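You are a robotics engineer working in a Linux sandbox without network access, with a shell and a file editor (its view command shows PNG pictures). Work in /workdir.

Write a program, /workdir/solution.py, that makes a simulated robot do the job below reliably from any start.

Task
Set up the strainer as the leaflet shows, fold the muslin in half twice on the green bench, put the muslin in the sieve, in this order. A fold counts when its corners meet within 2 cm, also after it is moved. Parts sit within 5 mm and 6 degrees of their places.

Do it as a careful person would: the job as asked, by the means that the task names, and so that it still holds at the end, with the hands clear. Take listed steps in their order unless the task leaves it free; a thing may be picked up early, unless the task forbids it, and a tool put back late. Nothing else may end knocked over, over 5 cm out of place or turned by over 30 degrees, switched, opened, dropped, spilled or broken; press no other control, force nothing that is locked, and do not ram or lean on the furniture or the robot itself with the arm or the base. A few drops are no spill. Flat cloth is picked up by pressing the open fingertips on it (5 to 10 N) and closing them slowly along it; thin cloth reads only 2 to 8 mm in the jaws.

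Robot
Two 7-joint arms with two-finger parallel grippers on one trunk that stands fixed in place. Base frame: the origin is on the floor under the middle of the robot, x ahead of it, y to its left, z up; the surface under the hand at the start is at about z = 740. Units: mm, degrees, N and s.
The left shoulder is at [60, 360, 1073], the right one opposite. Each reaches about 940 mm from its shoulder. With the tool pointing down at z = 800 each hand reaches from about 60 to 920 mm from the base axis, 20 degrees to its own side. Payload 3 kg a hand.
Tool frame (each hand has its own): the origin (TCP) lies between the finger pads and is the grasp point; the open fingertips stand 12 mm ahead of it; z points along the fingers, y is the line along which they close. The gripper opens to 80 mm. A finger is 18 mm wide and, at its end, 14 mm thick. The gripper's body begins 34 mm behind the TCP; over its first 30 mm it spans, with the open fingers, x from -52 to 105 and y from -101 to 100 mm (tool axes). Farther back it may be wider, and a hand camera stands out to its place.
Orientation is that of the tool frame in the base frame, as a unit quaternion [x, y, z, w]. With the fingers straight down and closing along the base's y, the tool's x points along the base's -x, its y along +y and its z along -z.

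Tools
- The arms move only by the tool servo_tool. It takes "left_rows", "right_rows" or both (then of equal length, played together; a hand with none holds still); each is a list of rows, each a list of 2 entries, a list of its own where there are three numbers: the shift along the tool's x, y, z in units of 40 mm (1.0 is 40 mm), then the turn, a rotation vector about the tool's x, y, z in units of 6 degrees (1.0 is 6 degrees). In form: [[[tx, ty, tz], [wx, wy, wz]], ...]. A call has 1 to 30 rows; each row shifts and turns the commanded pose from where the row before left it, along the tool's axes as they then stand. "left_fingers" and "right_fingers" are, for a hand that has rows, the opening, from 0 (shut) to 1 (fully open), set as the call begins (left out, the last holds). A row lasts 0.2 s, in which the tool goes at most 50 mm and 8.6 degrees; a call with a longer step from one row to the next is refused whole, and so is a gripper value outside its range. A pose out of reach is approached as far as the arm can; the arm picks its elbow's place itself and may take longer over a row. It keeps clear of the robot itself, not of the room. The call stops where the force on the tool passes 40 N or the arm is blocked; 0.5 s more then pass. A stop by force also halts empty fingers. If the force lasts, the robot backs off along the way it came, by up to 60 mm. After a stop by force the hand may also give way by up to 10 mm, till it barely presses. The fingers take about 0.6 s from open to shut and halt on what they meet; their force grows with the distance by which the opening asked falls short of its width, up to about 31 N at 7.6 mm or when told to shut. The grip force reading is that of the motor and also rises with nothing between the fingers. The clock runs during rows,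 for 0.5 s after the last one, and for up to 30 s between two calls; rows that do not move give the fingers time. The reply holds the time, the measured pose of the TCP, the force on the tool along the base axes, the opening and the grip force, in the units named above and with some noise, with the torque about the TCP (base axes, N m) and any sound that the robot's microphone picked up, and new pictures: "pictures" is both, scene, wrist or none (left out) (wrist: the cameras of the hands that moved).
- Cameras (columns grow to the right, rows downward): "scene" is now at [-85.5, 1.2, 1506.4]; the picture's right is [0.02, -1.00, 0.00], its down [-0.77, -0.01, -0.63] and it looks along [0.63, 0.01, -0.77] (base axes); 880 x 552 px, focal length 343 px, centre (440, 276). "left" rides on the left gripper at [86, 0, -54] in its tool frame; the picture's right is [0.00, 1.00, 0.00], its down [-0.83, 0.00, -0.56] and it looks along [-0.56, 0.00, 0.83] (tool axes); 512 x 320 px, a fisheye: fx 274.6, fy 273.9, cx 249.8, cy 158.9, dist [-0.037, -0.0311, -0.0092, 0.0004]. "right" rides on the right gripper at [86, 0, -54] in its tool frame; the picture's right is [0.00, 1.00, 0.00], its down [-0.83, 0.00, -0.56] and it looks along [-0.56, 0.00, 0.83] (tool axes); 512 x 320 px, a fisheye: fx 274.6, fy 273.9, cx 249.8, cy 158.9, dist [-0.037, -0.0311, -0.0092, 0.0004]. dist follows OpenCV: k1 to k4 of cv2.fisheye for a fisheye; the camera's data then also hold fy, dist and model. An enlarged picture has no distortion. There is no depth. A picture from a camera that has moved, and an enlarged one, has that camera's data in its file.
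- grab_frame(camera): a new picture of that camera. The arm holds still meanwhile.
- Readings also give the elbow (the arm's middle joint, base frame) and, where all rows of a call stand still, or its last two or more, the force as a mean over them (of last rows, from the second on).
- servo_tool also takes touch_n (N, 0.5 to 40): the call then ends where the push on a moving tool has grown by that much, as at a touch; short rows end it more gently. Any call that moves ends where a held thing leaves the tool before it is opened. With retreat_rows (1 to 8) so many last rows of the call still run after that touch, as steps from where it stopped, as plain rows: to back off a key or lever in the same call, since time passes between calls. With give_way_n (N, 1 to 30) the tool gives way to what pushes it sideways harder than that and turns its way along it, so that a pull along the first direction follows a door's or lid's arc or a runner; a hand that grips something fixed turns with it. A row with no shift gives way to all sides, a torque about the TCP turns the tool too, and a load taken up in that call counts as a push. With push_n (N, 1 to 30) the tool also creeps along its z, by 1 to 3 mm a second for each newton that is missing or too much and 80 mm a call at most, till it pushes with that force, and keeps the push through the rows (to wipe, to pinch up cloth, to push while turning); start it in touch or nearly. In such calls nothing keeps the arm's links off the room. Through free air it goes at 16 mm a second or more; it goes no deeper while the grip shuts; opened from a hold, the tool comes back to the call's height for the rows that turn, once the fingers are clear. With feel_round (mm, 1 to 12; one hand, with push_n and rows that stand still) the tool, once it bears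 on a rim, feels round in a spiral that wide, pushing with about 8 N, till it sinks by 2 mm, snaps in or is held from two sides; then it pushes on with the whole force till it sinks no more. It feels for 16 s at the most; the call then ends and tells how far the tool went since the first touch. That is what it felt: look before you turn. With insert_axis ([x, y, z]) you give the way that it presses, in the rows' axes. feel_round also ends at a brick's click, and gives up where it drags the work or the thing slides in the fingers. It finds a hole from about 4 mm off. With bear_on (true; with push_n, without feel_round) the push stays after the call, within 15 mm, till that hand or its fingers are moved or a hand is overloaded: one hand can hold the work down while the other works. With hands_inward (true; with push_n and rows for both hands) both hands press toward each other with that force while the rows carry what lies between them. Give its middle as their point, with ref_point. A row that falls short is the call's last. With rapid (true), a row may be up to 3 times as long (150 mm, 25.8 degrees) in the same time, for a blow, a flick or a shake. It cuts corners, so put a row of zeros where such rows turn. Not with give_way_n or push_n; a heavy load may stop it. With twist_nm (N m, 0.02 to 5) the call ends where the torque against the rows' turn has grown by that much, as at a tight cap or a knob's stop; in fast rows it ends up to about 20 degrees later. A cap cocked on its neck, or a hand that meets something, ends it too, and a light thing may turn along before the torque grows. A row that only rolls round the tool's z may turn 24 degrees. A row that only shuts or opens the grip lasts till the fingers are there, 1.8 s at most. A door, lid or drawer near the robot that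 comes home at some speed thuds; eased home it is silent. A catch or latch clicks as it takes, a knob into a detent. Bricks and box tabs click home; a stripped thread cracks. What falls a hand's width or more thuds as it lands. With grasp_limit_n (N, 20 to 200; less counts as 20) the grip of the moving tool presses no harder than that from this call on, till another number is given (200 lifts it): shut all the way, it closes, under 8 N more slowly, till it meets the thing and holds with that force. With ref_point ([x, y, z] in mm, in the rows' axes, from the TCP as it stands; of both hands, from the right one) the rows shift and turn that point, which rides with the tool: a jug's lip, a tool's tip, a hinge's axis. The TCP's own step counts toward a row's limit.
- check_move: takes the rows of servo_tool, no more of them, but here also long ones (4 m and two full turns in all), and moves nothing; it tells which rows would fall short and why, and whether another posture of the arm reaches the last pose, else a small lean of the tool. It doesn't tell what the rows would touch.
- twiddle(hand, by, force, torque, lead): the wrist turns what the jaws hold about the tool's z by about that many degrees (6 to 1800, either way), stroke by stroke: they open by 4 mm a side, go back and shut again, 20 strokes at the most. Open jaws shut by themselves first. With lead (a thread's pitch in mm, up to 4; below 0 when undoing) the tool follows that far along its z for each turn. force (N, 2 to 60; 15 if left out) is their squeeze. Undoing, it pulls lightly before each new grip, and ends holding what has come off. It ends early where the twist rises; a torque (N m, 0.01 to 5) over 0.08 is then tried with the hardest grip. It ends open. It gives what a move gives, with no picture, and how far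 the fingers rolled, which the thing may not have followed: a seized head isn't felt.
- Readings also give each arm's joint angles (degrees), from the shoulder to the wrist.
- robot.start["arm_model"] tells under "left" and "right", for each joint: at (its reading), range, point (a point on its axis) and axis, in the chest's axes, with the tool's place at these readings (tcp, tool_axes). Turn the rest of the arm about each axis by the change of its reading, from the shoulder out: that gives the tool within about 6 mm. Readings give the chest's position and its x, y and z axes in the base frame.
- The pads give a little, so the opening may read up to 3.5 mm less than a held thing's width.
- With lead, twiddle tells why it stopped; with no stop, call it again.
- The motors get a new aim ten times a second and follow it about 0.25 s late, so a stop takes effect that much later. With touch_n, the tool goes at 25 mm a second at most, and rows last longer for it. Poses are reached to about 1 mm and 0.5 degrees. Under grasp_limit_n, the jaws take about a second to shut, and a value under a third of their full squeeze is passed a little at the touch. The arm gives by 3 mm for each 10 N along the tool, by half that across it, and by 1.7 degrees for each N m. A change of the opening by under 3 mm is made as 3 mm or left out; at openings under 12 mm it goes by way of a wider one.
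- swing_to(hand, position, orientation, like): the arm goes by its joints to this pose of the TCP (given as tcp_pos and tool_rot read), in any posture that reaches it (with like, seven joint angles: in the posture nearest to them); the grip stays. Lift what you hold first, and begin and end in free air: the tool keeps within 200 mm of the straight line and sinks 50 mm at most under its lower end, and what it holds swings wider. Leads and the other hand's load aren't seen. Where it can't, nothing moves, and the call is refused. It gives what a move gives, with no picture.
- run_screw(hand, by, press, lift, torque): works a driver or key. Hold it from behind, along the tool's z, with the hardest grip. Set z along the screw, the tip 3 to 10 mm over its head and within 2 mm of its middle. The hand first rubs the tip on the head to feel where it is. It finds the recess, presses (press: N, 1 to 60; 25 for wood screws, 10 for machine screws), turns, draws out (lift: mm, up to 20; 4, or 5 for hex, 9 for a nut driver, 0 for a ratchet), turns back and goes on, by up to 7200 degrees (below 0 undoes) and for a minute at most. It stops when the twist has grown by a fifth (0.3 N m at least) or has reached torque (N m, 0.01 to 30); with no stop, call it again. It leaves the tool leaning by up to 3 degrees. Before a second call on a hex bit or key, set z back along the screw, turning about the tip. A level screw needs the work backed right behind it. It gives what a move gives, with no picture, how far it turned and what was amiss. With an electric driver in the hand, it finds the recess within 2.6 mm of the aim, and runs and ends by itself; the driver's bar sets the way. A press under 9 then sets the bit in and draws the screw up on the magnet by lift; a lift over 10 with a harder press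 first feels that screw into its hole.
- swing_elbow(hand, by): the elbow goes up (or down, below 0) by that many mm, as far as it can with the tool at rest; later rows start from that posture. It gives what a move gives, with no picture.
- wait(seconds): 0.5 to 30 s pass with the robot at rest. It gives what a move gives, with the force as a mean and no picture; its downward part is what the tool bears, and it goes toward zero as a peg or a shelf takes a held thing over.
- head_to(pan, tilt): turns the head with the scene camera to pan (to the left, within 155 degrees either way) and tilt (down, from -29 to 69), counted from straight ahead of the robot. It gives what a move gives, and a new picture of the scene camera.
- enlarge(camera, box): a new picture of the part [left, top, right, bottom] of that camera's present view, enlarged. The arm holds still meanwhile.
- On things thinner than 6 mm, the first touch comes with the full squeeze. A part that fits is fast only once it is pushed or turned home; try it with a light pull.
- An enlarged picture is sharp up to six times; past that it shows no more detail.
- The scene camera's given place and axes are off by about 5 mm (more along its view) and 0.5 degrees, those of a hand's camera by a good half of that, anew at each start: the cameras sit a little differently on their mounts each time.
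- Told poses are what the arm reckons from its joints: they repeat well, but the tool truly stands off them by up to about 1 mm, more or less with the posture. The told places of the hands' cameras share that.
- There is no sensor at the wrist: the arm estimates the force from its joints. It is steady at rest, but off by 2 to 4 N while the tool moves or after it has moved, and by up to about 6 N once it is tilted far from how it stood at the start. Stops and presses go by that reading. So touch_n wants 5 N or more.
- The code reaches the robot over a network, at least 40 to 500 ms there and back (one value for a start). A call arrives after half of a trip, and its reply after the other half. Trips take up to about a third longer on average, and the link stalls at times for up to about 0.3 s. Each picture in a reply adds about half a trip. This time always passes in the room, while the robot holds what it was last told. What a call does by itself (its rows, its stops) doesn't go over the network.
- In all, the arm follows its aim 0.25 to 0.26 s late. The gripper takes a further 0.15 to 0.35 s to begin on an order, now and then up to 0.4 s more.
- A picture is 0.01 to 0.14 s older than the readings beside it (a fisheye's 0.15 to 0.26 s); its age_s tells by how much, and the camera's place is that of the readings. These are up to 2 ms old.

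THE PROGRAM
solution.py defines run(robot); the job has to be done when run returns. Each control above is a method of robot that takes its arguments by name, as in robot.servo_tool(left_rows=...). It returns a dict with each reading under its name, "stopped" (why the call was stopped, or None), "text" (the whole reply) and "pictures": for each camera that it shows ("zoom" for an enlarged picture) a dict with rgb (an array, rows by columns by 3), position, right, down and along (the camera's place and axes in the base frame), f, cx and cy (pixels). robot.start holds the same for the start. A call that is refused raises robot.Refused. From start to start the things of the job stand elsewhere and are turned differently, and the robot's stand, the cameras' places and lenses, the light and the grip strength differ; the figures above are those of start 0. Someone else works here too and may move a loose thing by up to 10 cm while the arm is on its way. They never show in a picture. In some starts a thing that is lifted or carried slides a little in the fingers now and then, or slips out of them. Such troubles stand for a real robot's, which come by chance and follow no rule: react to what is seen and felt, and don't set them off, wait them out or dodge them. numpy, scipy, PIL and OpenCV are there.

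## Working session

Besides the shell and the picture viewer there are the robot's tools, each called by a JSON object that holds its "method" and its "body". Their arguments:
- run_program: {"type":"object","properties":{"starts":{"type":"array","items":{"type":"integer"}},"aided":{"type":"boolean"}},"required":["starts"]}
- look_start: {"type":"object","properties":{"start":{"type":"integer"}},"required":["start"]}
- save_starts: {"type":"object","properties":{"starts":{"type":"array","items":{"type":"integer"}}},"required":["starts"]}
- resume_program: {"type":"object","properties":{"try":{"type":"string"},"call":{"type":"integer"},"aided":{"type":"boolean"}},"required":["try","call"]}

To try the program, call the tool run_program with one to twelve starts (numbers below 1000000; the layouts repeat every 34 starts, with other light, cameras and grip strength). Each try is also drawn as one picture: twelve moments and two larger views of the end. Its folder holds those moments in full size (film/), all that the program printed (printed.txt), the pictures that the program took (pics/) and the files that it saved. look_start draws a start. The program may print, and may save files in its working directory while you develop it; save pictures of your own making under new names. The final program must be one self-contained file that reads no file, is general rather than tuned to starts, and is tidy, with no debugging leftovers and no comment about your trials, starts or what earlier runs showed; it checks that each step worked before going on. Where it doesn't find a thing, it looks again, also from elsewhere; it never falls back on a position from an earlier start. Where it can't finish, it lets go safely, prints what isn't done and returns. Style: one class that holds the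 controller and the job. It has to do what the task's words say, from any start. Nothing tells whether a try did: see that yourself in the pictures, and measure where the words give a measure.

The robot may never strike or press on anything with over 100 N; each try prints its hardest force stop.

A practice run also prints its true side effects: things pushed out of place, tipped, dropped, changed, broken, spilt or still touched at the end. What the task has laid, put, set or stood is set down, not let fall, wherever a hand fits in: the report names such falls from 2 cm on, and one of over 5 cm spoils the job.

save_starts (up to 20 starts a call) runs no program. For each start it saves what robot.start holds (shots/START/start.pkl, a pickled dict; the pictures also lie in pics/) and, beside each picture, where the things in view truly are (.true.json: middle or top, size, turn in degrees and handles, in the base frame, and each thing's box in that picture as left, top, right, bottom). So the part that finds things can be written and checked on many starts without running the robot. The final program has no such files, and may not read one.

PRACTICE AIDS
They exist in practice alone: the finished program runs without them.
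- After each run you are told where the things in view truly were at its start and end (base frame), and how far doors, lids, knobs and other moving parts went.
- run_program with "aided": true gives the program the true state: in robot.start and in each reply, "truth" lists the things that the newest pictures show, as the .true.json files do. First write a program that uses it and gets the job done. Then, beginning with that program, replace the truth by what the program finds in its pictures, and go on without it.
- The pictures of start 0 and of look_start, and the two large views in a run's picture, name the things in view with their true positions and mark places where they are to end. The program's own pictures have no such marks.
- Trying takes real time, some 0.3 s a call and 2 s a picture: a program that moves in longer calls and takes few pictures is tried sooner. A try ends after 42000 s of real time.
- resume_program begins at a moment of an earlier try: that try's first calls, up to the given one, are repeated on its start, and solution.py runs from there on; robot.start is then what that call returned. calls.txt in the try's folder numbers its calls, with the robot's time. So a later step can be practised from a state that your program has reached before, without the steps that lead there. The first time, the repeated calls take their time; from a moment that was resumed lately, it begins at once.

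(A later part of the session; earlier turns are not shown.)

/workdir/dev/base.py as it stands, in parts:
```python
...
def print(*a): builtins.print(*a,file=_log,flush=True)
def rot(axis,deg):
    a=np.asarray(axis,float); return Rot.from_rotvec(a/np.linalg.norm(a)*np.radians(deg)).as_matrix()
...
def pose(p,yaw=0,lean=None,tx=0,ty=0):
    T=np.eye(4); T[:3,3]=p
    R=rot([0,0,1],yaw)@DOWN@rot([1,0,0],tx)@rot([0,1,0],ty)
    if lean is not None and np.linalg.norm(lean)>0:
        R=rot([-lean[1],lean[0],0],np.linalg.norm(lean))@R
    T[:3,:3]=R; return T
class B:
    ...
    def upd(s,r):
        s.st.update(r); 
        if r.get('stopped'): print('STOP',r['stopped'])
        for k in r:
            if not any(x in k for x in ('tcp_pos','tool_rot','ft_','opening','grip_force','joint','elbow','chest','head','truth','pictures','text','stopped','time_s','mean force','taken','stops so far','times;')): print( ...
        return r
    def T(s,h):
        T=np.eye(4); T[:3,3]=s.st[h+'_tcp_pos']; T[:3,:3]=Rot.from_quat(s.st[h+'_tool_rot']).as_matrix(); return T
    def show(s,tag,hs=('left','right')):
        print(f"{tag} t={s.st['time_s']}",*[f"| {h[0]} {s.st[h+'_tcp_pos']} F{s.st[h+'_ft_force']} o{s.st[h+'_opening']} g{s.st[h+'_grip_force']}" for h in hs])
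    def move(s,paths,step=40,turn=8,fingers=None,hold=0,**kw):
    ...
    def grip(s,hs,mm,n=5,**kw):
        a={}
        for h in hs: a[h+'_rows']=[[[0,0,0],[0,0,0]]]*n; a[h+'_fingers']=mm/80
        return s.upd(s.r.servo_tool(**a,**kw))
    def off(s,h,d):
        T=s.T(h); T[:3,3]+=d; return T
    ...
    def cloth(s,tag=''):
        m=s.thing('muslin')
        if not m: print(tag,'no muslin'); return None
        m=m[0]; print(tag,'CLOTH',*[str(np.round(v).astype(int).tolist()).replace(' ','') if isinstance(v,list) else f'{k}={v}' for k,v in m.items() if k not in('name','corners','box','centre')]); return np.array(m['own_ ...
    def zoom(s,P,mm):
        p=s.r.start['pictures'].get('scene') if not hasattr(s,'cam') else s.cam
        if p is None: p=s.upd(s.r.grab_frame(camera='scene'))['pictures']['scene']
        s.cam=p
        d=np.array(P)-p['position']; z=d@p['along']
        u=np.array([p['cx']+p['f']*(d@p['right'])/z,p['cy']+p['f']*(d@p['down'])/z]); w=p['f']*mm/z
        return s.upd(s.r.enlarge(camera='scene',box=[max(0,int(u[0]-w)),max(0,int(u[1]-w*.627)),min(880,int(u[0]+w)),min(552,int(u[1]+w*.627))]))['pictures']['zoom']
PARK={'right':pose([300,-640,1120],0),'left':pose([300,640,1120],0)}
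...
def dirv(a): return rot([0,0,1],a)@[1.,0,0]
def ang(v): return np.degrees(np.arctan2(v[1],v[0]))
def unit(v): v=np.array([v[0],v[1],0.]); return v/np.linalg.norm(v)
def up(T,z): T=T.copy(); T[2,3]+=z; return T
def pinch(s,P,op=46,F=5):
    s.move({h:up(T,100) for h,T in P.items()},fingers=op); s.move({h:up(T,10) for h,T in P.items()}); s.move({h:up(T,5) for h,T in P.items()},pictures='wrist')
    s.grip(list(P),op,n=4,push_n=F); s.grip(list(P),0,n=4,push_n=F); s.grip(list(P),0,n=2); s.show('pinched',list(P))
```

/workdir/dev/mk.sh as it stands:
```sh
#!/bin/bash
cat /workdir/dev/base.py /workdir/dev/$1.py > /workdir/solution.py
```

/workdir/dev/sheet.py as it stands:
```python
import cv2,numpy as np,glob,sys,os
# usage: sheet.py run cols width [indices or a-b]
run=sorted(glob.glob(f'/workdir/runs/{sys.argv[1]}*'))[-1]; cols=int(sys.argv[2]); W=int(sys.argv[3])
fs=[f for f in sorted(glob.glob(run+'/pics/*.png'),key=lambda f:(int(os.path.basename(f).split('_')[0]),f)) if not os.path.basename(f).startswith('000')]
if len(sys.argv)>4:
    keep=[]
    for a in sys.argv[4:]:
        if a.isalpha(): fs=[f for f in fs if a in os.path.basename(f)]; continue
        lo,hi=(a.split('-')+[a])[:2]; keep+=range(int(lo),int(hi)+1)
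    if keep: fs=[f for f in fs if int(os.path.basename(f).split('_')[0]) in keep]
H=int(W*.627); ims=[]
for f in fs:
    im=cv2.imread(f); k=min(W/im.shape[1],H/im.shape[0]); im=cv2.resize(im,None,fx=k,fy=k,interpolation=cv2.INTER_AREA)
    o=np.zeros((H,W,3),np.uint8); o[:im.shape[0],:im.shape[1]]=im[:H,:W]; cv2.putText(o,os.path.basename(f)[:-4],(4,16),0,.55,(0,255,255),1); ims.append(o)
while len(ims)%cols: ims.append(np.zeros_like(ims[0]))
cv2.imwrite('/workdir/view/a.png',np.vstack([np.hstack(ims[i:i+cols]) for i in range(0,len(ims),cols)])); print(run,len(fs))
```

View /workdir/view/a.png

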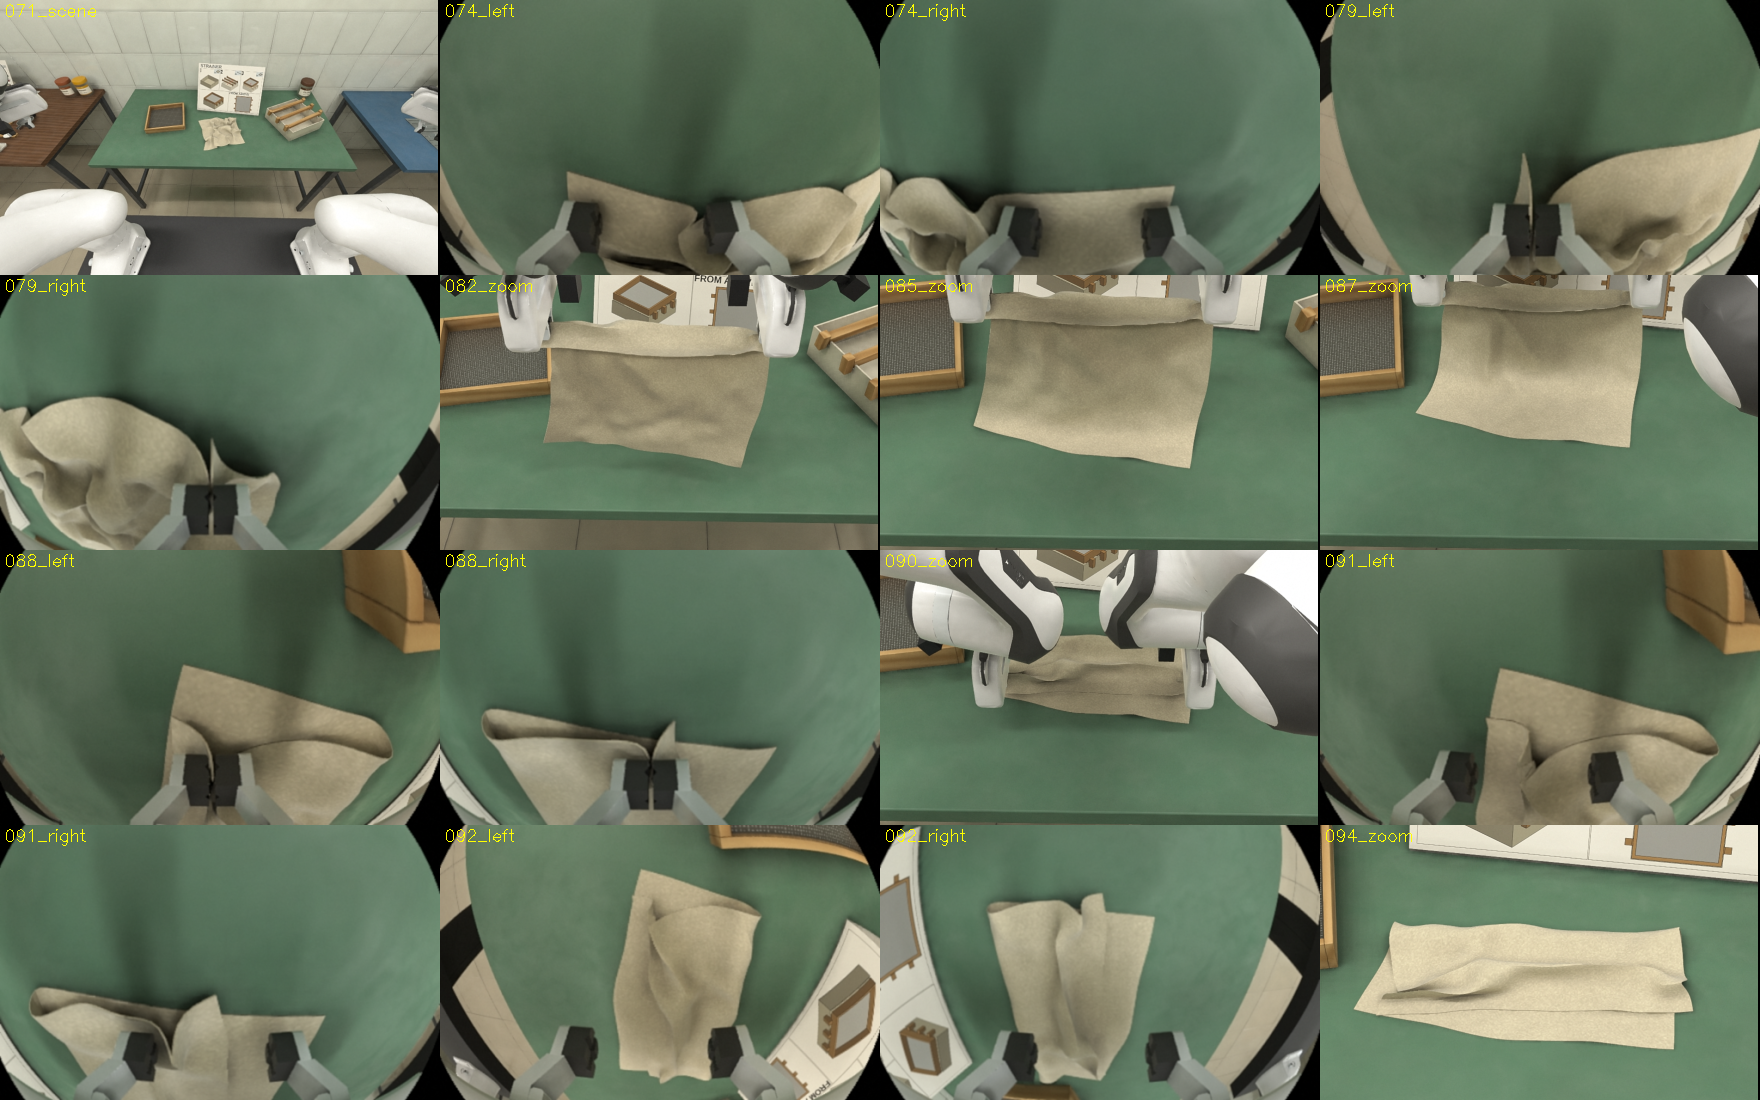

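```bash
cd /workdir && cat > dev/e5.py <<'E'
def run(robot):
    s=B(robot); c=s.cloth('start')
    def corner(c,h,d=38):
        ey=unit(c[0]-c[1]); ex=np.cross(ey,[0,0,1]); a=ang(ex); g=SG[h]
        return pose([*(c[0 if g>0 else 1]+unit(ex-g*ey)*d)[:2],752],a+45*g)
    pinch(s,{'left':corner(c,'left',34)},42)
    s.move({'left':[s.off('left',[0,0,20]),s.off('left',[0,50,20])]},step=15); c=s.cloth()
    s.zoom([560,20,800],300); c=s.cloth()
    pinch(s,{'right':corner(c,'right')},44)
    def at(x,z,w=130,y=20,a=45): return {h:pose([x,y+SG[h]*w,752+z],SG[h]*a) for h in H}
    def go(pts,**k): s.move({h:[at(*p)[h] for p in pts] for h in H},**k)
    go([(580,40,118),(600,150,122),(700,310,126)],step=20,pictures='wrist'); s.zoom([700,20,900],330); s.cloth('hang'); s.show('')
    go([(700,260,126),(480,40,126),(480,10,126)],step=15); s.cloth('laid')
    s.grip(H,60,n=5); s.move({h:up(s.T(h),130) for h in H}); s.move(PARK); s.zoom([600,20,740],260); c=s.cloth('spread')
    P={h:corner(c,h) for h in H}; pinch(s,P,44)
    go([(490,40),(560,150),(600,300),(470,300)],step=20); s.zoom([470,20,900],330); s.cloth('hang'); s.show('')
    go([(480,270),(540,250),(620,210)],step=12); s.zoom([560,20,800],300); c=s.cloth('trail')
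    x0=c[2:,0].mean()
    go([(x0+165,140)],step=12); s.zoom([560,20,800],300); c=s.cloth('half'); x0=c[2:,0].mean(); y=c[2:,1].mean()
    go([(x0+160,125),(x0+120,105),(x0+75,75,132,y),(x0+45,40,134,y),(x0+27,12,134,y)],step=10,pictures='wrist'); s.zoom([560,20,800],300); c=s.cloth('down')
    s.grip(H,60,n=5); 
    s.move({h:up(s.T(h),130) for h in H},pictures='wrist'); s.move(PARK); s.zoom([x0+80,20,740],230); s.cloth('end')
E
dev/mk.sh e5
```

```text
(no output)
```

{"method": "resume_program", "body": {"try": "009_start10", "call": 52, "aided": true}}

```text
start 10: the program ran to its end; ended at 238 s after 40 calls; force stops 1, the hardest at 58 N; side effects: none; picture: runs/011_start10/film.png
truly, at the start (base frame, mm): straining tub middle [751.0, -448.0, 777.0], turned 117.0 degrees; wooden bearer middle [489.0, 422.0, 759.0], turned 81.0 degrees; wooden bearer middle [438.0, -5.0, 759.0], turned -91.0 degrees; wooden bearer middle [517.0, -384.0, 759.0], turned 81.0 degrees; sieve middle [687.0, 338.0, 758.0], turned 10.0 degrees; muslin middle [667.0, 3.0, 750.0], its own corners [[517.0, 98.0, 741.0], [574.0, -137.0, 741.0], [784.0, -94.0, 741.0], [759.0, 152.0, 741.0]], 57% lying open; green bench top [770.0, 0.0, 740.0], turned -90.0 degrees; sieve top [687.0, 338.0, 744.0], turned 10.0 degrees
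truly, at the end (base frame, mm): straining tub middle [751.0, -448.0, 777.0], turned 117.0 degrees; wooden bearer middle [688.0, -479.0, 819.0], turned 118.0 degrees; wooden bearer middle [752.0, -447.0, 819.0], turned -63.0 degrees; wooden bearer middle [817.0, -414.0, 819.0], turned 117.0 degrees; sieve middle [773.0, 363.0, 758.0], turned 10.0 degrees; muslin middle [646.0, 145.0, 756.0], its own corners [[465.0, 126.0, 742.0], [656.0, 126.0, 741.0], [755.0, 10.0, 741.0], [608.0, 174.0, 741.0]], 38% lying open; green bench top [770.0, 0.0, 740.0], turned -90.0 degrees; sieve top [773.0, 363.0, 744.0], turned 10.0 degrees
```

```bash
cd /workdir; R=$(ls -d runs/* | tail -1); cut -c1-160 $R/log.txt; tail -1 $R/calls.txt; python3 dev/sheet.py "" 5 360 72-200
```

```text
start CLOTH top_z=776.0 [[517,98,741],[574,-137,741],[784,-94,741],[759,152,741]] lies_open=0.57
pinched t=154.7 | l [546.0, 80.3, 753.7] F[-0.4, 1.1, 4.6] o1.6 g41.5
 CLOTH top_z=772.0 [[544,144,744],[542,-147,741],[784,-94,741],[773,161,741]] lies_open=0.73
 CLOTH top_z=772.0 [[544,144,744],[542,-147,741],[784,-94,741],[774,161,741]] lies_open=0.73
pinched t=170.1 | r [570.5, -119.3, 752.4] F[-1.5, 0.4, 5.8] o0.0 g30.4
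hang CLOTH top_z=1056.0 [[693,160,1048],[643,122,763],[762,1,741],[637,130,803]] lies_open=0.18
 t=174.8 | l [700.1, 145.4, 1061.4] F[-0.1, 1.3, -1.6] o1.6 g42.0 | r [700.4, -106.8, 1059.4] F[-0.2, 0.5, -1.5] o0.0 g29.7
laid CLOTH top_z=805.0 [[472,147,748],[656,126,741],[755,10,741],[608,174,741]] lies_open=0.37
spread CLOTH top_z=807.0 [[465,126,742],[656,126,741],[755,10,741],[608,174,741]] lies_open=0.38
STOP stopped in row 22 (left hand): the force on the tool passed its limit at 58 N (the readings are from after the stop) (hand on the other arm); the commanded
  EXTRA left hand out of reach, approached as far as the arm can row 22 (row 22: the arm would meet the other arm; short by 21.0 mm and 5.0 degrees)
STOP stopped in row 3 (left hand): the arm was blocked (hand on the other arm); the commanded pose is now the measured one
  EXTRA right hand out of reach, approached as far as the arm can row 3 (row 3: the arm would meet the other arm; short by 14.0 mm and 0.0 degrees)
STOP stopped in row 2 (left hand): the arm was blocked (hand on the other arm); the commanded pose is now the measured one
  EXTRA left hand out of reach, approached as far as the arm can row 2 (row 2: the arm would meet the other arm; short by 25.0 mm and 1.0 degrees)
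  EXTRA right hand out of reach, approached as far as the arm can row 2 (row 2: the arm would meet the other arm; short by 31.0 mm and 1.0 degrees)
pinched t=206.2 | l [477.7, 209.5, 823.7] F[0.1, 0.6, 1.5] o0.0 g32.2 | r [637.9, 79.1, 806.8] F[-0.6, 1.6, 1.6] o0.0 g32.5
hang CLOTH top_z=807.0 [[465,126,742],[656,126,741],[755,10,741],[608,174,741]] lies_open=0.38
 t=214.7 | l [470.9, 149.8, 1051.8] F[-0.8, -0.7, -0.1] o0.0 g32.2 | r [470.8, -110.5, 1052.9] F[1.3, 1.4, -0.7] o0.0 g31.9
trail CLOTH top_z=807.0 [[465,126,742],[656,126,741],[755,10,741],[608,174,741]] lies_open=0.38
  EXTRA right hand out of reach, approached as far as the arm can row 19 (row 19: the arm is stretched; short by 9.0 mm and 0.0 degrees)
half CLOTH top_z=807.0 [[465,126,742],[656,126,741],[755,10,741],[608,174,741]] lies_open=0.38
  EXTRA right hand out of reach, approached as far as the arm can row 1 (row 1: the arm is stretched; short by 7.0 mm and 0.0 degrees)
down CLOTH top_z=807.0 [[465,126,742],[656,126,741],[755,10,741],[608,174,741]] lies_open=0.38
  EXTRA right hand out of reach, approached as far as the arm can row 2 (row 2: the arm is stretched; short by 22.0 mm and 0.0 degrees)
end CLOTH top_z=807.0 [[465,126,742],[656,126,741],[755,10,741],[608,174,741]] lies_open=0.38
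92 237.5 s enlarge
/workdir/runs/011_start10 19
```

View /workdir/view/a.png

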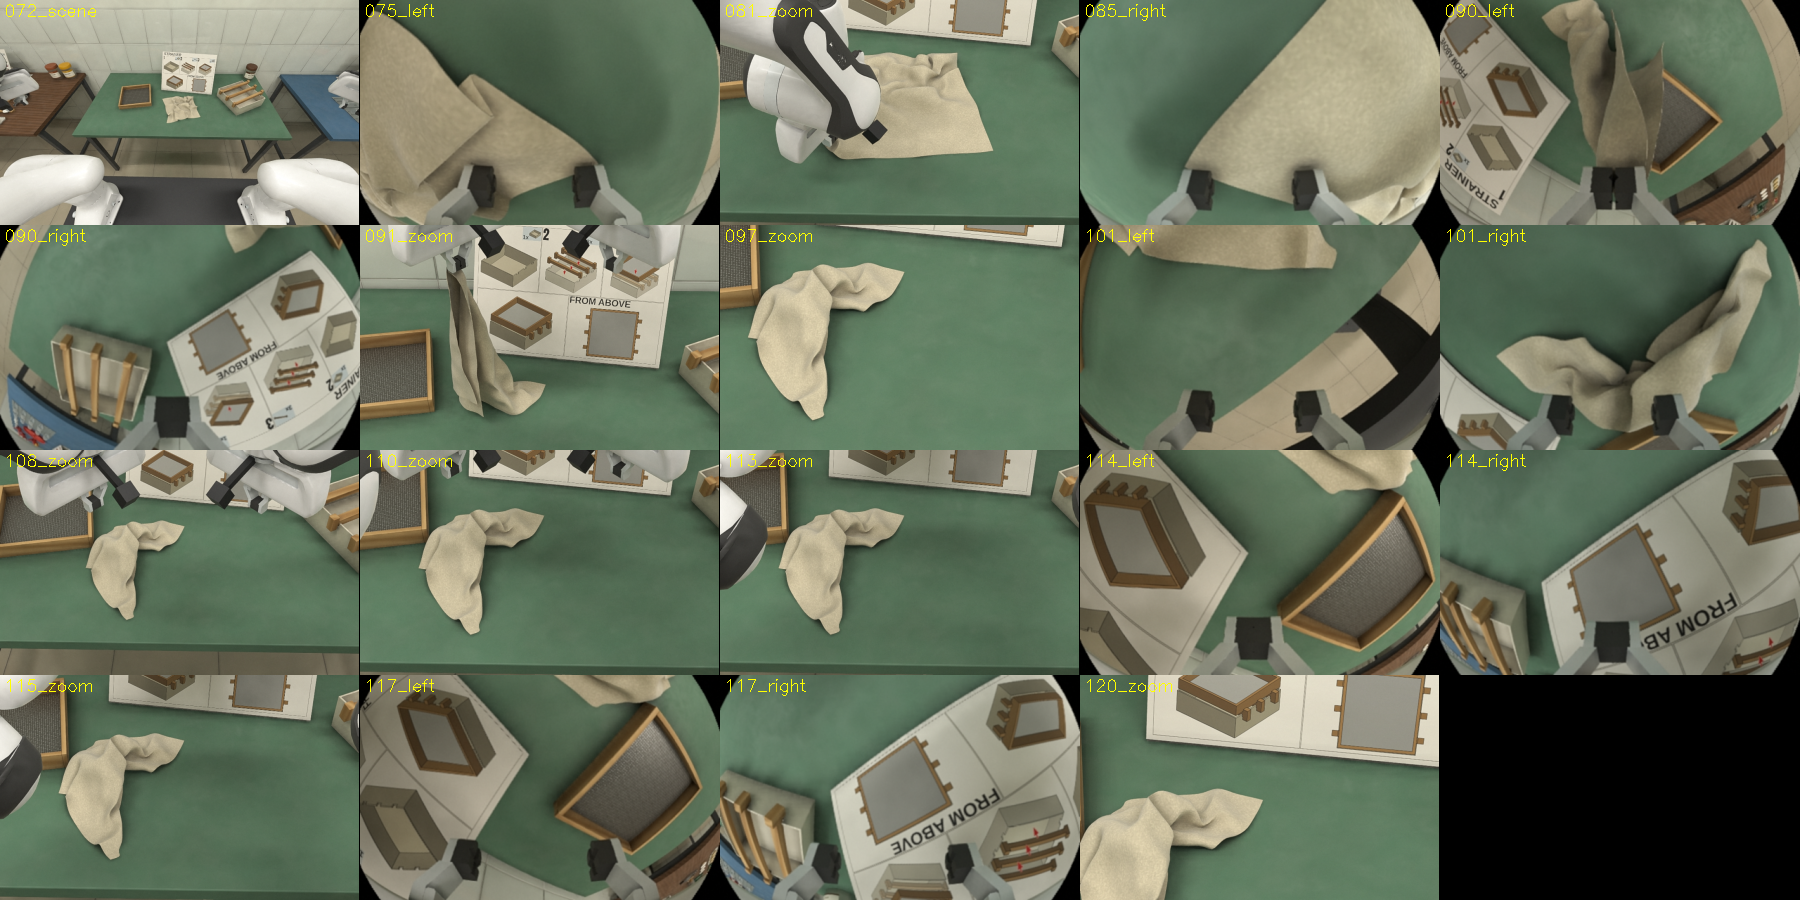

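```bash
cd /workdir && python3 - <<'E'
t=open('dev/base.py').read()
t=t[:t.index('def pinch')]
t=t.replace("print('STOP',r['stopped'])","print('STOP',r['stopped'][:150])\n        if r.get('stopped') and 'asked' not in r['stopped']: raise SystemError('stop')")
t+='''
def pinch(s,P,op=56,F=5,pic='none',must=True,hi=100):
    s.move({h:up(T,hi) for h,T in P.items()},fingers=op)
    for k in range(3):
        s.move({h:up(T,14) for h,T in P.items()},fingers=op); s.move({h:up(T,6) for h,T in P.items()},pictures=pic)
        s.grip(list(P),op,n=4,push_n=F); s.grip(list(P),0,n=4,push_n=F); s.grip(list(P),0,n=2); s.show(f'pinched {op}',list(P))
        P={h:T for h,T in P.items() if s.st[h+'_opening']<.5}
        if not P or not must: return
        s.move({h:up(T,30) for h,T in P.items()}); op=min(80,op+8); s.grip(list(P),op,n=4)
    raise SystemError('no pinch')
'''
open('dev/base.py','w').write(t)
t=open('dev/e5.py').read()
t=t.replace("d=38","d=44").replace("'right')},44","'right')},56").replace("pinch(s,P,44)","pinch(s,P,56)").replace("H,60","H,76").replace("w=130","w=126").replace(",126)",",122)").replace("(x0+27,12,134,y)","(x0+31,12,130,y)").replace(",132,y",",128,y").replace(",134,y",",130,y")
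open('dev/e5.py','w').write(t)
E
dev/mk.sh e5
```

```text
(no output)
```

{"method": "resume_program", "body": {"try": "009_start10", "call": 52, "aided": true}}

```text
start 10: the program ran to its end; ended at 247 s after 46 calls; force stops 0; side effects: none; picture: runs/012_start10/film.png
truly, at the start (base frame, mm): straining tub middle [751.0, -448.0, 777.0], turned 117.0 degrees; wooden bearer middle [489.0, 422.0, 759.0], turned 81.0 degrees; wooden bearer middle [438.0, -5.0, 759.0], turned -91.0 degrees; wooden bearer middle [517.0, -384.0, 759.0], turned 81.0 degrees; sieve middle [687.0, 338.0, 758.0], turned 10.0 degrees; muslin middle [667.0, 3.0, 750.0], its own corners [[517.0, 98.0, 741.0], [574.0, -137.0, 741.0], [784.0, -94.0, 741.0], [759.0, 152.0, 741.0]], 57% lying open; green bench top [770.0, 0.0, 740.0], turned -90.0 degrees; sieve top [687.0, 338.0, 744.0], turned 10.0 degrees
truly, at the end (base frame, mm): straining tub middle [751.0, -448.0, 777.0], turned 117.0 degrees; wooden bearer middle [688.0, -479.0, 819.0], turned 118.0 degrees; wooden bearer middle [752.0, -447.0, 819.0], turned -63.0 degrees; wooden bearer middle [817.0, -414.0, 819.0], turned 117.0 degrees; sieve middle [773.0, 363.0, 758.0], turned 10.0 degrees; muslin middle [625.0, -31.0, 743.0], its own corners [[555.0, 107.0, 742.0], [564.0, -176.0, 741.0], [579.0, -196.0, 741.0], [556.0, 122.0, 741.0]], 50% lying open; green bench top [770.0, 0.0, 740.0], turned -90.0 degrees; sieve top [773.0, 363.0, 744.0], turned 10.0 degrees
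```

```bash
cd /workdir; R=$(ls -d runs/* | tail -1); cut -c1-160 $R/log.txt; tail -1 $R/calls.txt; python3 dev/sheet.py "" 5 360 82-200
```

```text
start CLOTH top_z=776.0 [[517,98,741],[574,-137,741],[784,-94,741],[759,152,741]] lies_open=0.57
pinched 42 t=154.6 | l [546.0, 79.4, 753.8] F[-0.1, 1.2, 4.5] o0.0 g32.6
pinched 50 t=165.2 | l [546.6, 79.9, 753.5] F[0.8, 1.3, 4.6] o1.6 g42.0
 CLOTH top_z=772.0 [[535,140,752],[540,-145,741],[784,-93,741],[774,160,741]] lies_open=0.72
 CLOTH top_z=772.0 [[535,140,753],[540,-145,741],[784,-93,741],[774,160,741]] lies_open=0.72
pinched 56 t=182.2 | r [571.1, -113.0, 752.5] F[0.8, 3.5, 5.6] o2.3 g41.8
hang CLOTH top_z=1061.0 [[690,151,1048],[696,-110,1032],[737,-148,806],[716,166,797]] lies_open=0.2
 t=186.8 | l [700.9, 141.8, 1060.9] F[-2.3, -0.8, -1.5] o1.6 g42.2 | r [701.1, -102.5, 1058.1] F[-0.5, 2.6, -1.1] o2.3 g42.1
laid CLOTH top_z=767.0 [[472,157,748],[472,-111,741],[716,-152,742],[726,166,741]] lies_open=0.87
spread CLOTH top_z=760.0 [[455,168,741],[434,-128,741],[719,-153,742],[726,167,741]] lies_open=0.92
pinched 56 t=215.1 | l [484.4, 133.9, 754.0] F[-0.9, -2.4, 6.0] o1.6 g36.8 | r [467.4, -98.0, 752.7] F[-0.7, 4.4, 2.2] o2.1 g42.3
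hang CLOTH top_z=1057.0 [[448,144,1034],[449,-118,1020],[529,-161,804],[478,142,762]] lies_open=0.17
 t=220.9 | l [472.2, 142.9, 1050.1] F[0.8, -10.1, 0.8] o1.6 g36.8 | r [469.9, -103.6, 1050.3] F[0.6, 10.5, -0.9] o2.1 g42.1
trail CLOTH top_z=969.0 [[596,145,947],[600,-118,930],[595,-178,741],[511,133,741]] lies_open=0.31
half CLOTH top_z=900.0 [[695,144,878],[698,-119,861],[601,-184,741],[538,130,741]] lies_open=0.55
down CLOTH top_z=771.0 [[579,92,742],[580,-174,742],[579,-196,741],[558,127,741]] lies_open=0.47
end CLOTH top_z=764.0 [[555,107,742],[564,-176,741],[579,-196,741],[556,122,741]] lies_open=0.5
98 246.8 s enlarge
/workdir/runs/012_start10 14
```

View /workdir/view/a.png

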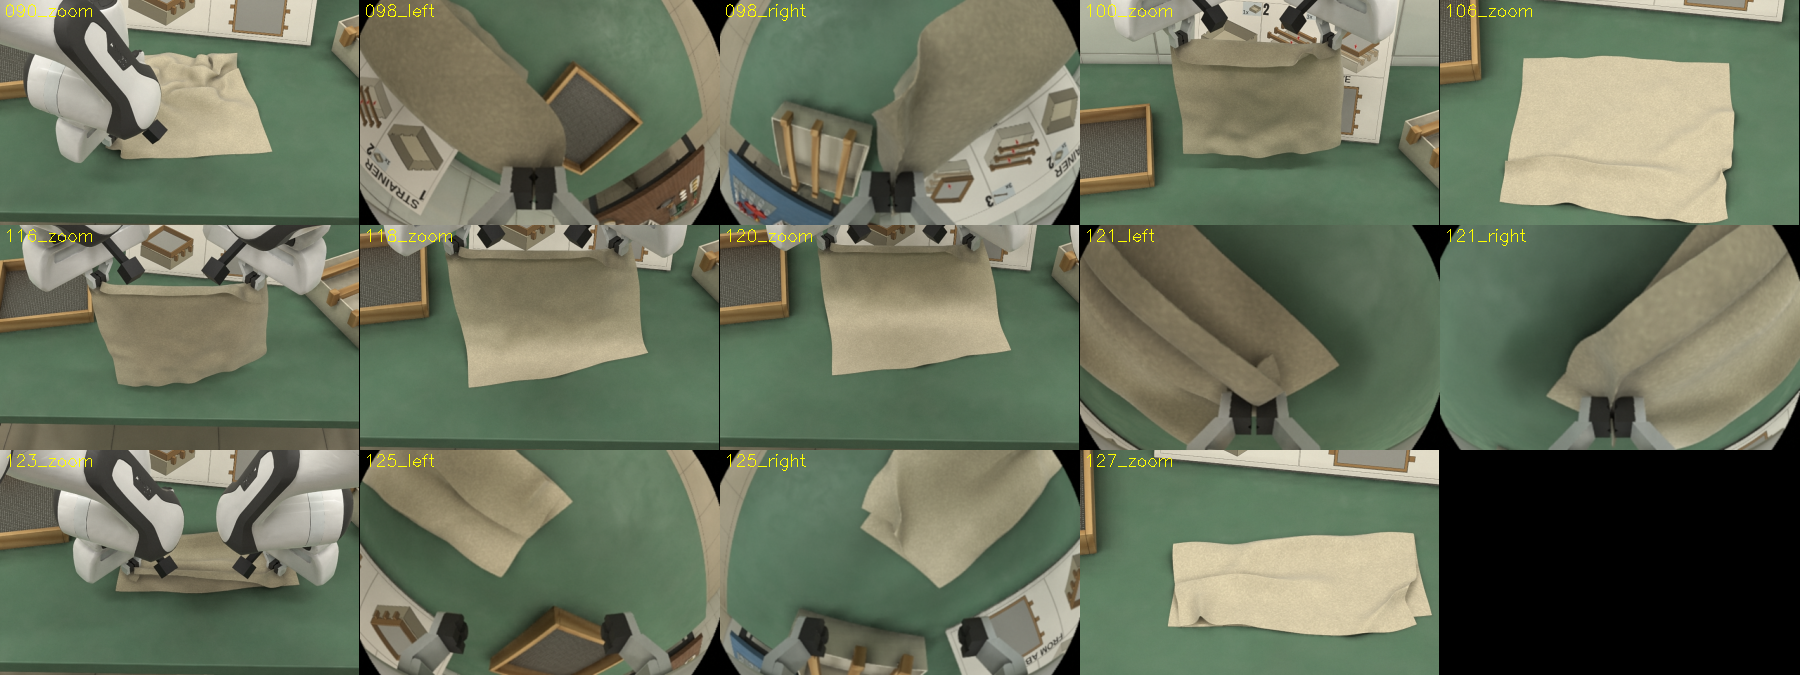

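```bash
cd /workdir && cat > dev/e6.py <<'E'
def run(robot):
    s=B(robot); c=s.cloth('start'); h='right'
    ey=unit(c[3]-c[2]); ex=np.cross(ey,[0,0,1]); a=ang(ex); m=(c[2]+c[3])/2+ex*66
    at=lambda d,z:pose([*(m+ey*d)[:2],752+z],a)
    s.move({'left':pose([430,200,900],-45,lean=[30,-30])})
    def look(tag):
        s.zoom([*m[:2],780],220); s.cloth(tag); s.upd(robot.grab_frame(camera='left'))
    pinch(s,{h:at(0,0)},70)
    s.move({h:at(0,60)},step=12); look('60')
    s.move({h:at(0,170)},step=12); look('170')
    s.move({h:[at(40,170),at(40,140),at(-10,100),at(-50,60)]},step=10); look('lay')
    s.move({h:[at(-100,10),at(-110,8)]},step=10); look('laid')
    s.grip([h],70,n=4); s.move({h:at(-110,120)},step=20); s.move({h:PARK[h]}); look('end')
E
dev/mk.sh e6
```

```text
(no output)
```

{"method": "resume_program", "body": {"try": "012_start10", "call": 98, "aided": true}}

```text
start 10: the program ran to its end; ended at 295 s after 25 calls; force stops 0; side effects: none; picture: runs/013_start10/film.png
truly, at the start (base frame, mm): straining tub middle [751.0, -448.0, 777.0], turned 117.0 degrees; wooden bearer middle [489.0, 422.0, 759.0], turned 81.0 degrees; wooden bearer middle [438.0, -5.0, 759.0], turned -91.0 degrees; wooden bearer middle [517.0, -384.0, 759.0], turned 81.0 degrees; sieve middle [687.0, 338.0, 758.0], turned 10.0 degrees; muslin middle [667.0, 3.0, 750.0], its own corners [[517.0, 98.0, 741.0], [574.0, -137.0, 741.0], [784.0, -94.0, 741.0], [759.0, 152.0, 741.0]], 57% lying open; green bench top [770.0, 0.0, 740.0], turned -90.0 degrees; sieve top [687.0, 338.0, 744.0], turned 10.0 degrees
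truly, at the end (base frame, mm): straining tub middle [751.0, -448.0, 777.0], turned 117.0 degrees; wooden bearer middle [688.0, -479.0, 819.0], turned 118.0 degrees; wooden bearer middle [752.0, -447.0, 819.0], turned -63.0 degrees; wooden bearer middle [817.0, -414.0, 819.0], turned 117.0 degrees; sieve middle [773.0, 363.0, 758.0], turned 10.0 degrees; muslin middle [627.0, -82.0, 751.0], its own corners [[542.0, 9.0, 741.0], [575.0, -131.0, 741.0], [581.0, -65.0, 741.0], [582.0, -8.0, 741.0]], 28% lying open; green bench top [770.0, 0.0, 740.0], turned -90.0 degrees; sieve top [773.0, 363.0, 744.0], turned 10.0 degrees
```

```bash
cd /workdir; R=$(ls -d runs/* | tail -1); cut -c1-160 $R/log.txt; tail -1 $R/calls.txt; python3 dev/sheet.py "" 4 440
```

```text
start CLOTH top_z=764.0 [[555,107,742],[564,-176,741],[579,-196,741],[556,122,741]] lies_open=0.5
pinched 70 t=268.5 | r [634.3, -31.5, 752.7] F[1.3, 0.2, 4.9] o3.0 g11.3
60 CLOTH top_z=826.0 [[550,73,742],[542,-107,741],[573,-150,741],[554,81,741]] lies_open=0.34
170 CLOTH top_z=935.0 [[561,-32,772],[565,-39,804],[585,-54,767],[574,-30,765]] lies_open=0.14
lay CLOTH top_z=825.0 [[548,28,741],[571,-100,741],[581,-47,741],[575,-9,741]] lies_open=0.24
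laid CLOTH top_z=790.0 [[552,-14,741],[572,-131,741],[582,-78,741],[589,-35,741]] lies_open=0.25
end CLOTH top_z=783.0 [[542,9,741],[575,-131,741],[581,-65,741],[582,-8,741]] lies_open=0.28
123 294.8 s grab_frame
/workdir/runs/013_start10 12
```

View /workdir/view/a.png

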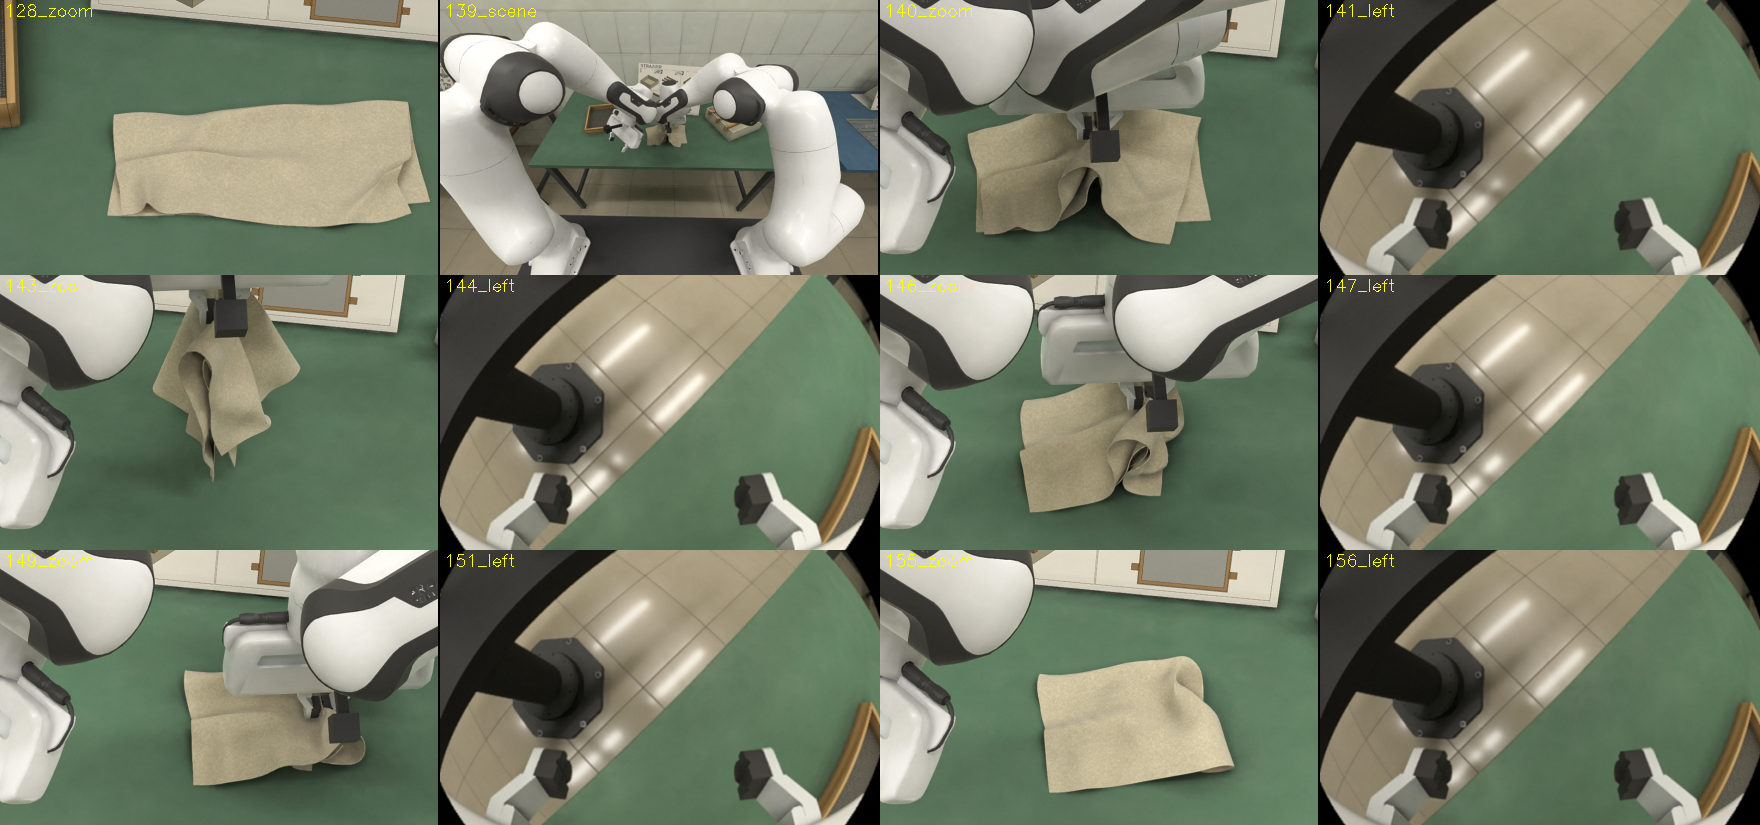

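```bash
cd /workdir && sed -n 72,82p runs/012_start10/calls.txt; cat >> dev/base.py <<'E'
def pair(m,a,w,z,tilt=0,roll=0):
    """two hands back to back; a = heading square to the line between them"""
    o={}
    for h in H:
        n=dirv(a+90*SG[h]); T=pose([0,0,0],a-90*SG[h],lean=n[:2]*tilt)
        T[:3,:3]=rot(dirv(a+90),roll)@T[:3,:3]
        T[:3,3]=np.array([m[0],m[1],740+z+9*np.sin(np.radians(tilt))])+n*w-12*T[:3,2]; o[h]=T
    return o
def go(s,ps,**k): return s.move({h:[p[h] for p in ps] for h in H},**k)
def rise(s,z=130,hs=H,**k): s.move({h:up(s.T(h),z) for h in hs},step=25,**k)
SIDE={'left':pose([380,480,1020],-60),'right':pose([380,-480,1020],60)}
E
cat > dev/e7.py <<'E'
def run(robot):
    s=B(robot)
    def at(x,z,w=122,y=20,a=45): return {h:pose([x,y+SG[h]*w,752+z],SG[h]*a) for h in H}
    def shift(dx,dw): return {h:s.off(h,[dx,SG[h]*dw,0]) for h in H}
    go(s,[at(720,310),at(720,260),at(530,40),at(525,6)],step=15)
    s.grip(H,0,n=3,push_n=3); s.show('down')
    s.grip(H,64,n=4,push_n=3); s.show('open')
    s.zoom([600,20,740],260); s.cloth('open')
    s.move(shift(-40,14),step=5,push_n=3); s.show('drag')
    rise(s); s.move(SIDE); s.zoom([600,20,740],260); c=s.cloth('spread')
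    l,r=(c[0]+c[3])/2,(c[1]+c[2])/2; m=(l+r)/2; a=ang(l-r)-90; w=np.linalg.norm(l-r)/2-14
    pinch(s,pair(m,a,w,0),56)
    b=-50; d=dirv(b); q=np.array([590,0,0])
    go(s,[pair(m,a,w,160)],step=15); s.zoom([600,20,800],260); s.cloth('hang'); s.show('')
    go(s,[pair(q+d*100,b,w,160),pair(q+d*100,b,w,135),pair(q+d*50,b,w,100)],step=15); s.zoom([600,20,800],260); s.cloth('lay')
    go(s,[pair(q-d*50,b,w,15,roll=-20),pair(q-d*70,b,w,8,roll=-20)],step=10); s.zoom([600,20,800],260); s.cloth('laid')
    s.grip(H,50,n=4); rise(s); s.move(SIDE); s.zoom([600,0,740],260); c=s.cloth('fold1')
E
dev/mk.sh e7
```

```text
72 181.0 s servo_tool
73 182.2 s servo_tool
74 186.8 s servo_tool
75 187.3 s enlarge
76 193.6 s servo_tool
77 196.4 s servo_tool
78 198.0 s servo_tool
79 201.9 s servo_tool
80 202.2 s enlarge
81 206.5 s servo_tool
82 207.8 s servo_tool
```

{"method": "resume_program", "body": {"try": "012_start10", "call": 75, "aided": true}}

```text
start 10: the program ran to its end; ended at 242 s after 25 calls; force stops 0; side effects: none; picture: runs/014_start10/film.png
truly, at the start (base frame, mm): straining tub middle [751.0, -448.0, 777.0], turned 117.0 degrees; wooden bearer middle [489.0, 422.0, 759.0], turned 81.0 degrees; wooden bearer middle [438.0, -5.0, 759.0], turned -91.0 degrees; wooden bearer middle [517.0, -384.0, 759.0], turned 81.0 degrees; sieve middle [687.0, 338.0, 758.0], turned 10.0 degrees; muslin middle [667.0, 3.0, 750.0], its own corners [[517.0, 98.0, 741.0], [574.0, -137.0, 741.0], [784.0, -94.0, 741.0], [759.0, 152.0, 741.0]], 57% lying open; green bench top [770.0, 0.0, 740.0], turned -90.0 degrees; sieve top [687.0, 338.0, 744.0], turned 10.0 degrees
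truly, at the end (base frame, mm): straining tub middle [751.0, -448.0, 777.0], turned 117.0 degrees; wooden bearer middle [688.0, -479.0, 819.0], turned 118.0 degrees; wooden bearer middle [752.0, -447.0, 819.0], turned -63.0 degrees; wooden bearer middle [817.0, -414.0, 819.0], turned 117.0 degrees; sieve middle [773.0, 363.0, 758.0], turned 10.0 degrees; muslin middle [584.0, 12.0, 743.0], its own corners [[764.0, 98.0, 741.0], [551.0, -113.0, 741.0], [467.0, -135.0, 741.0], [725.0, 51.0, 741.0]], 55% lying open; green bench top [770.0, 0.0, 740.0], turned -90.0 degrees; sieve top [773.0, 363.0, 744.0], turned 10.0 degrees
```

```bash
cd /workdir; R=$(ls -d runs/* | tail -1); cut -c1-160 $R/log.txt; tail -1 $R/calls.txt; python3 dev/sheet.py "" 4 440
```

```text
down t=195.6 | l [525.4, 143.0, 754.6] F[-0.6, -0.6, 0.0] o1.6 g41.5 | r [525.5, -100.6, 757.5] F[0.0, 2.6, 0.4] o2.3 g42.1
open t=198.0 | l [525.4, 142.9, 753.3] F[-1.3, 0.1, 3.8] o63.9 g0.1 | r [525.4, -100.6, 755.1] F[0.1, 0.6, 1.8] o64.2 g0.0
open CLOTH top_z=769.0 [[508,163,746],[524,-122,741],[751,-159,741],[735,156,741]] lies_open=0.79
drag t=201.5 | l [486.1, 157.3, 753.3] F[1.7, -0.7, 2.5] o64.2 g0.6 | r [486.3, -113.8, 752.6] F[1.5, 2.0, 3.4] o64.4 g0.8
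spread CLOTH top_z=767.0 [[468,177,741],[471,-132,741],[718,-177,741],[721,136,741]] lies_open=0.86
pinched 56 t=220.3 | l [594.7, 141.7, 753.9] F[-1.5, 0.8, 4.3] o2.1 g41.6 | r [595.4, -140.1, 753.0] F[-0.3, 1.0, 5.2] o2.1 g28.8
hang CLOTH top_z=916.0 [[599,196,793],[568,-108,741],[608,-179,803],[580,137,767]] lies_open=0.14
 t=223.3 | l [594.7, 142.8, 909.2] F[-1.5, -1.1, -2.4] o1.8 g42.2 | r [593.4, -141.0, 909.8] F[1.8, 1.0, -1.5] o2.1 g28.5
lay CLOTH top_z=857.0 [[791,69,744],[555,-123,741],[504,-175,748],[745,17,741]] lies_open=0.27
laid CLOTH top_z=764.0 [[762,107,741],[551,-114,741],[468,-135,741],[724,56,741]] lies_open=0.53
fold1 CLOTH top_z=758.0 [[764,98,741],[551,-113,741],[467,-135,741],[725,51,741]] lies_open=0.55
100 241.9 s enlarge
/workdir/runs/014_start10 8
```

View /workdir/view/a.png

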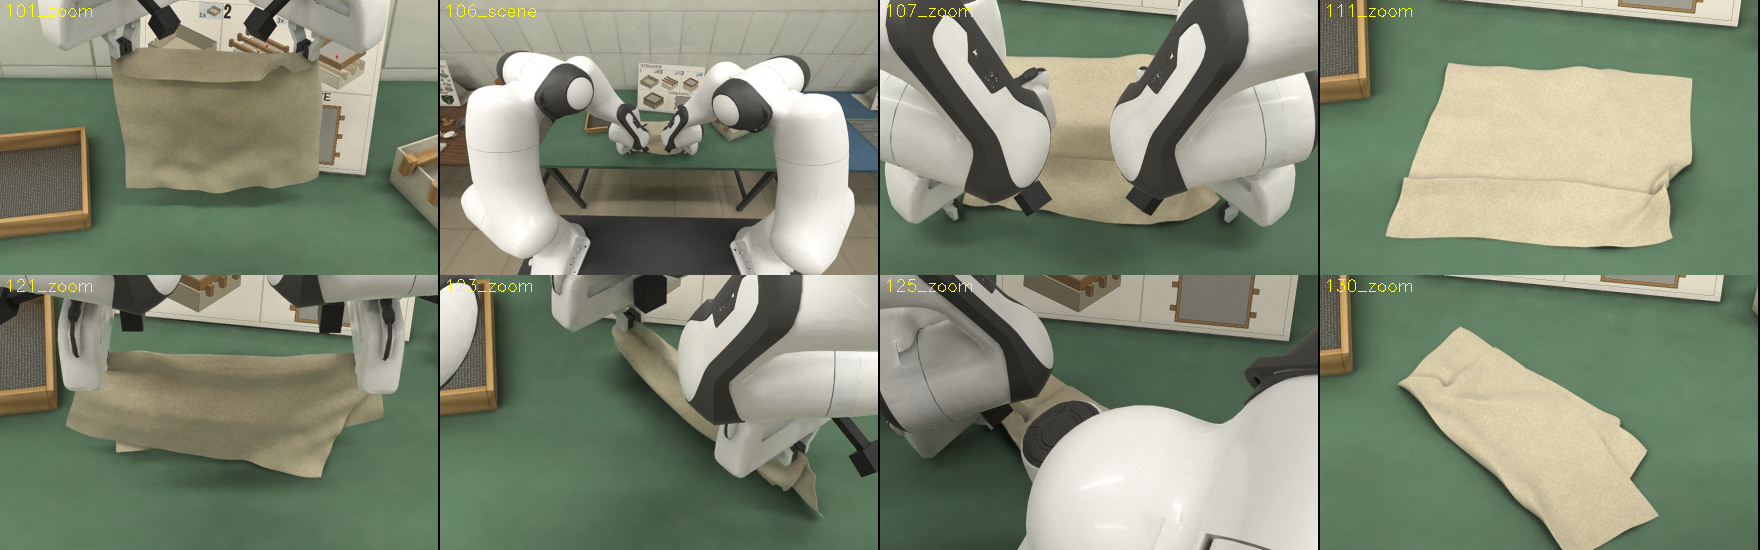

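```bash
cd /workdir && cat > dev/e7.py <<'E'
def run(robot):
    s=B(robot); c=s.cloth('start')
    ey=unit(c[0]-c[1]); ex=np.cross(ey,[0,0,1]); a=ang(ex)
    P={'left':pose([*(c[0]-ey*18+ex*34)[:2],752],a-90),'right':pose([*(c[1]+ey*14+ex*34)[:2],752],a+90)}
    pinch(s,P,52); rise(s,40)
    at=lambda x,z,w=140,r=0:pair([x,20],0,w,z,roll=r)
    go(s,[at(600,150,130),at(730,310)],step=20); s.show('hang'); s.zoom([700,20,900],330); s.cloth('hang')
    go(s,[at(730,260),at(530,40,r=-40),at(490,8,r=-45)],step=15); s.zoom([600,20,740],260); s.cloth('laid')
    go(s,[at(480,8,r=-45),at(420,8,r=-45)],step=5,fingers=20); 
    rise(s); s.move(SIDE); s.zoom([600,20,740],260); c=s.cloth('spread')
    ey=unit(c[3]-c[2]); ex=np.cross(ey,[0,0,1]); a=ang(ex)
    l,r=c[3]+unit(c[0]-c[3])*161,c[2]+unit(c[1]-c[2])*161; m=(l+r)/2; a=ang(l-r)-90; w=147
    pinch(s,pair(m,a,w,0),56,pic='wrist')
    b=-50; d=dirv(b); q=np.array([590,0,0])
    go(s,[pair(m,a,w,160)],step=15); s.zoom([600,20,800],260); s.cloth('hang'); s.show('')
    go(s,[pair(q+d*100,b,w,160),pair(q+d*100,b,w,145),pair(q+d*50,b,w,110)],step=15); s.zoom([600,20,800],260); s.cloth('lay')
    go(s,[pair(q-d*50,b,w,15,roll=-20),pair(q-d*70,b,w,8,roll=-20)],step=10); s.zoom([600,20,800],260); s.cloth('laid')
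    s.grip(H,50,n=4); rise(s); s.move(SIDE); s.zoom([600,0,740],260); c=s.cloth('fold1')
E
dev/mk.sh e7
```

```text
(no output)
```

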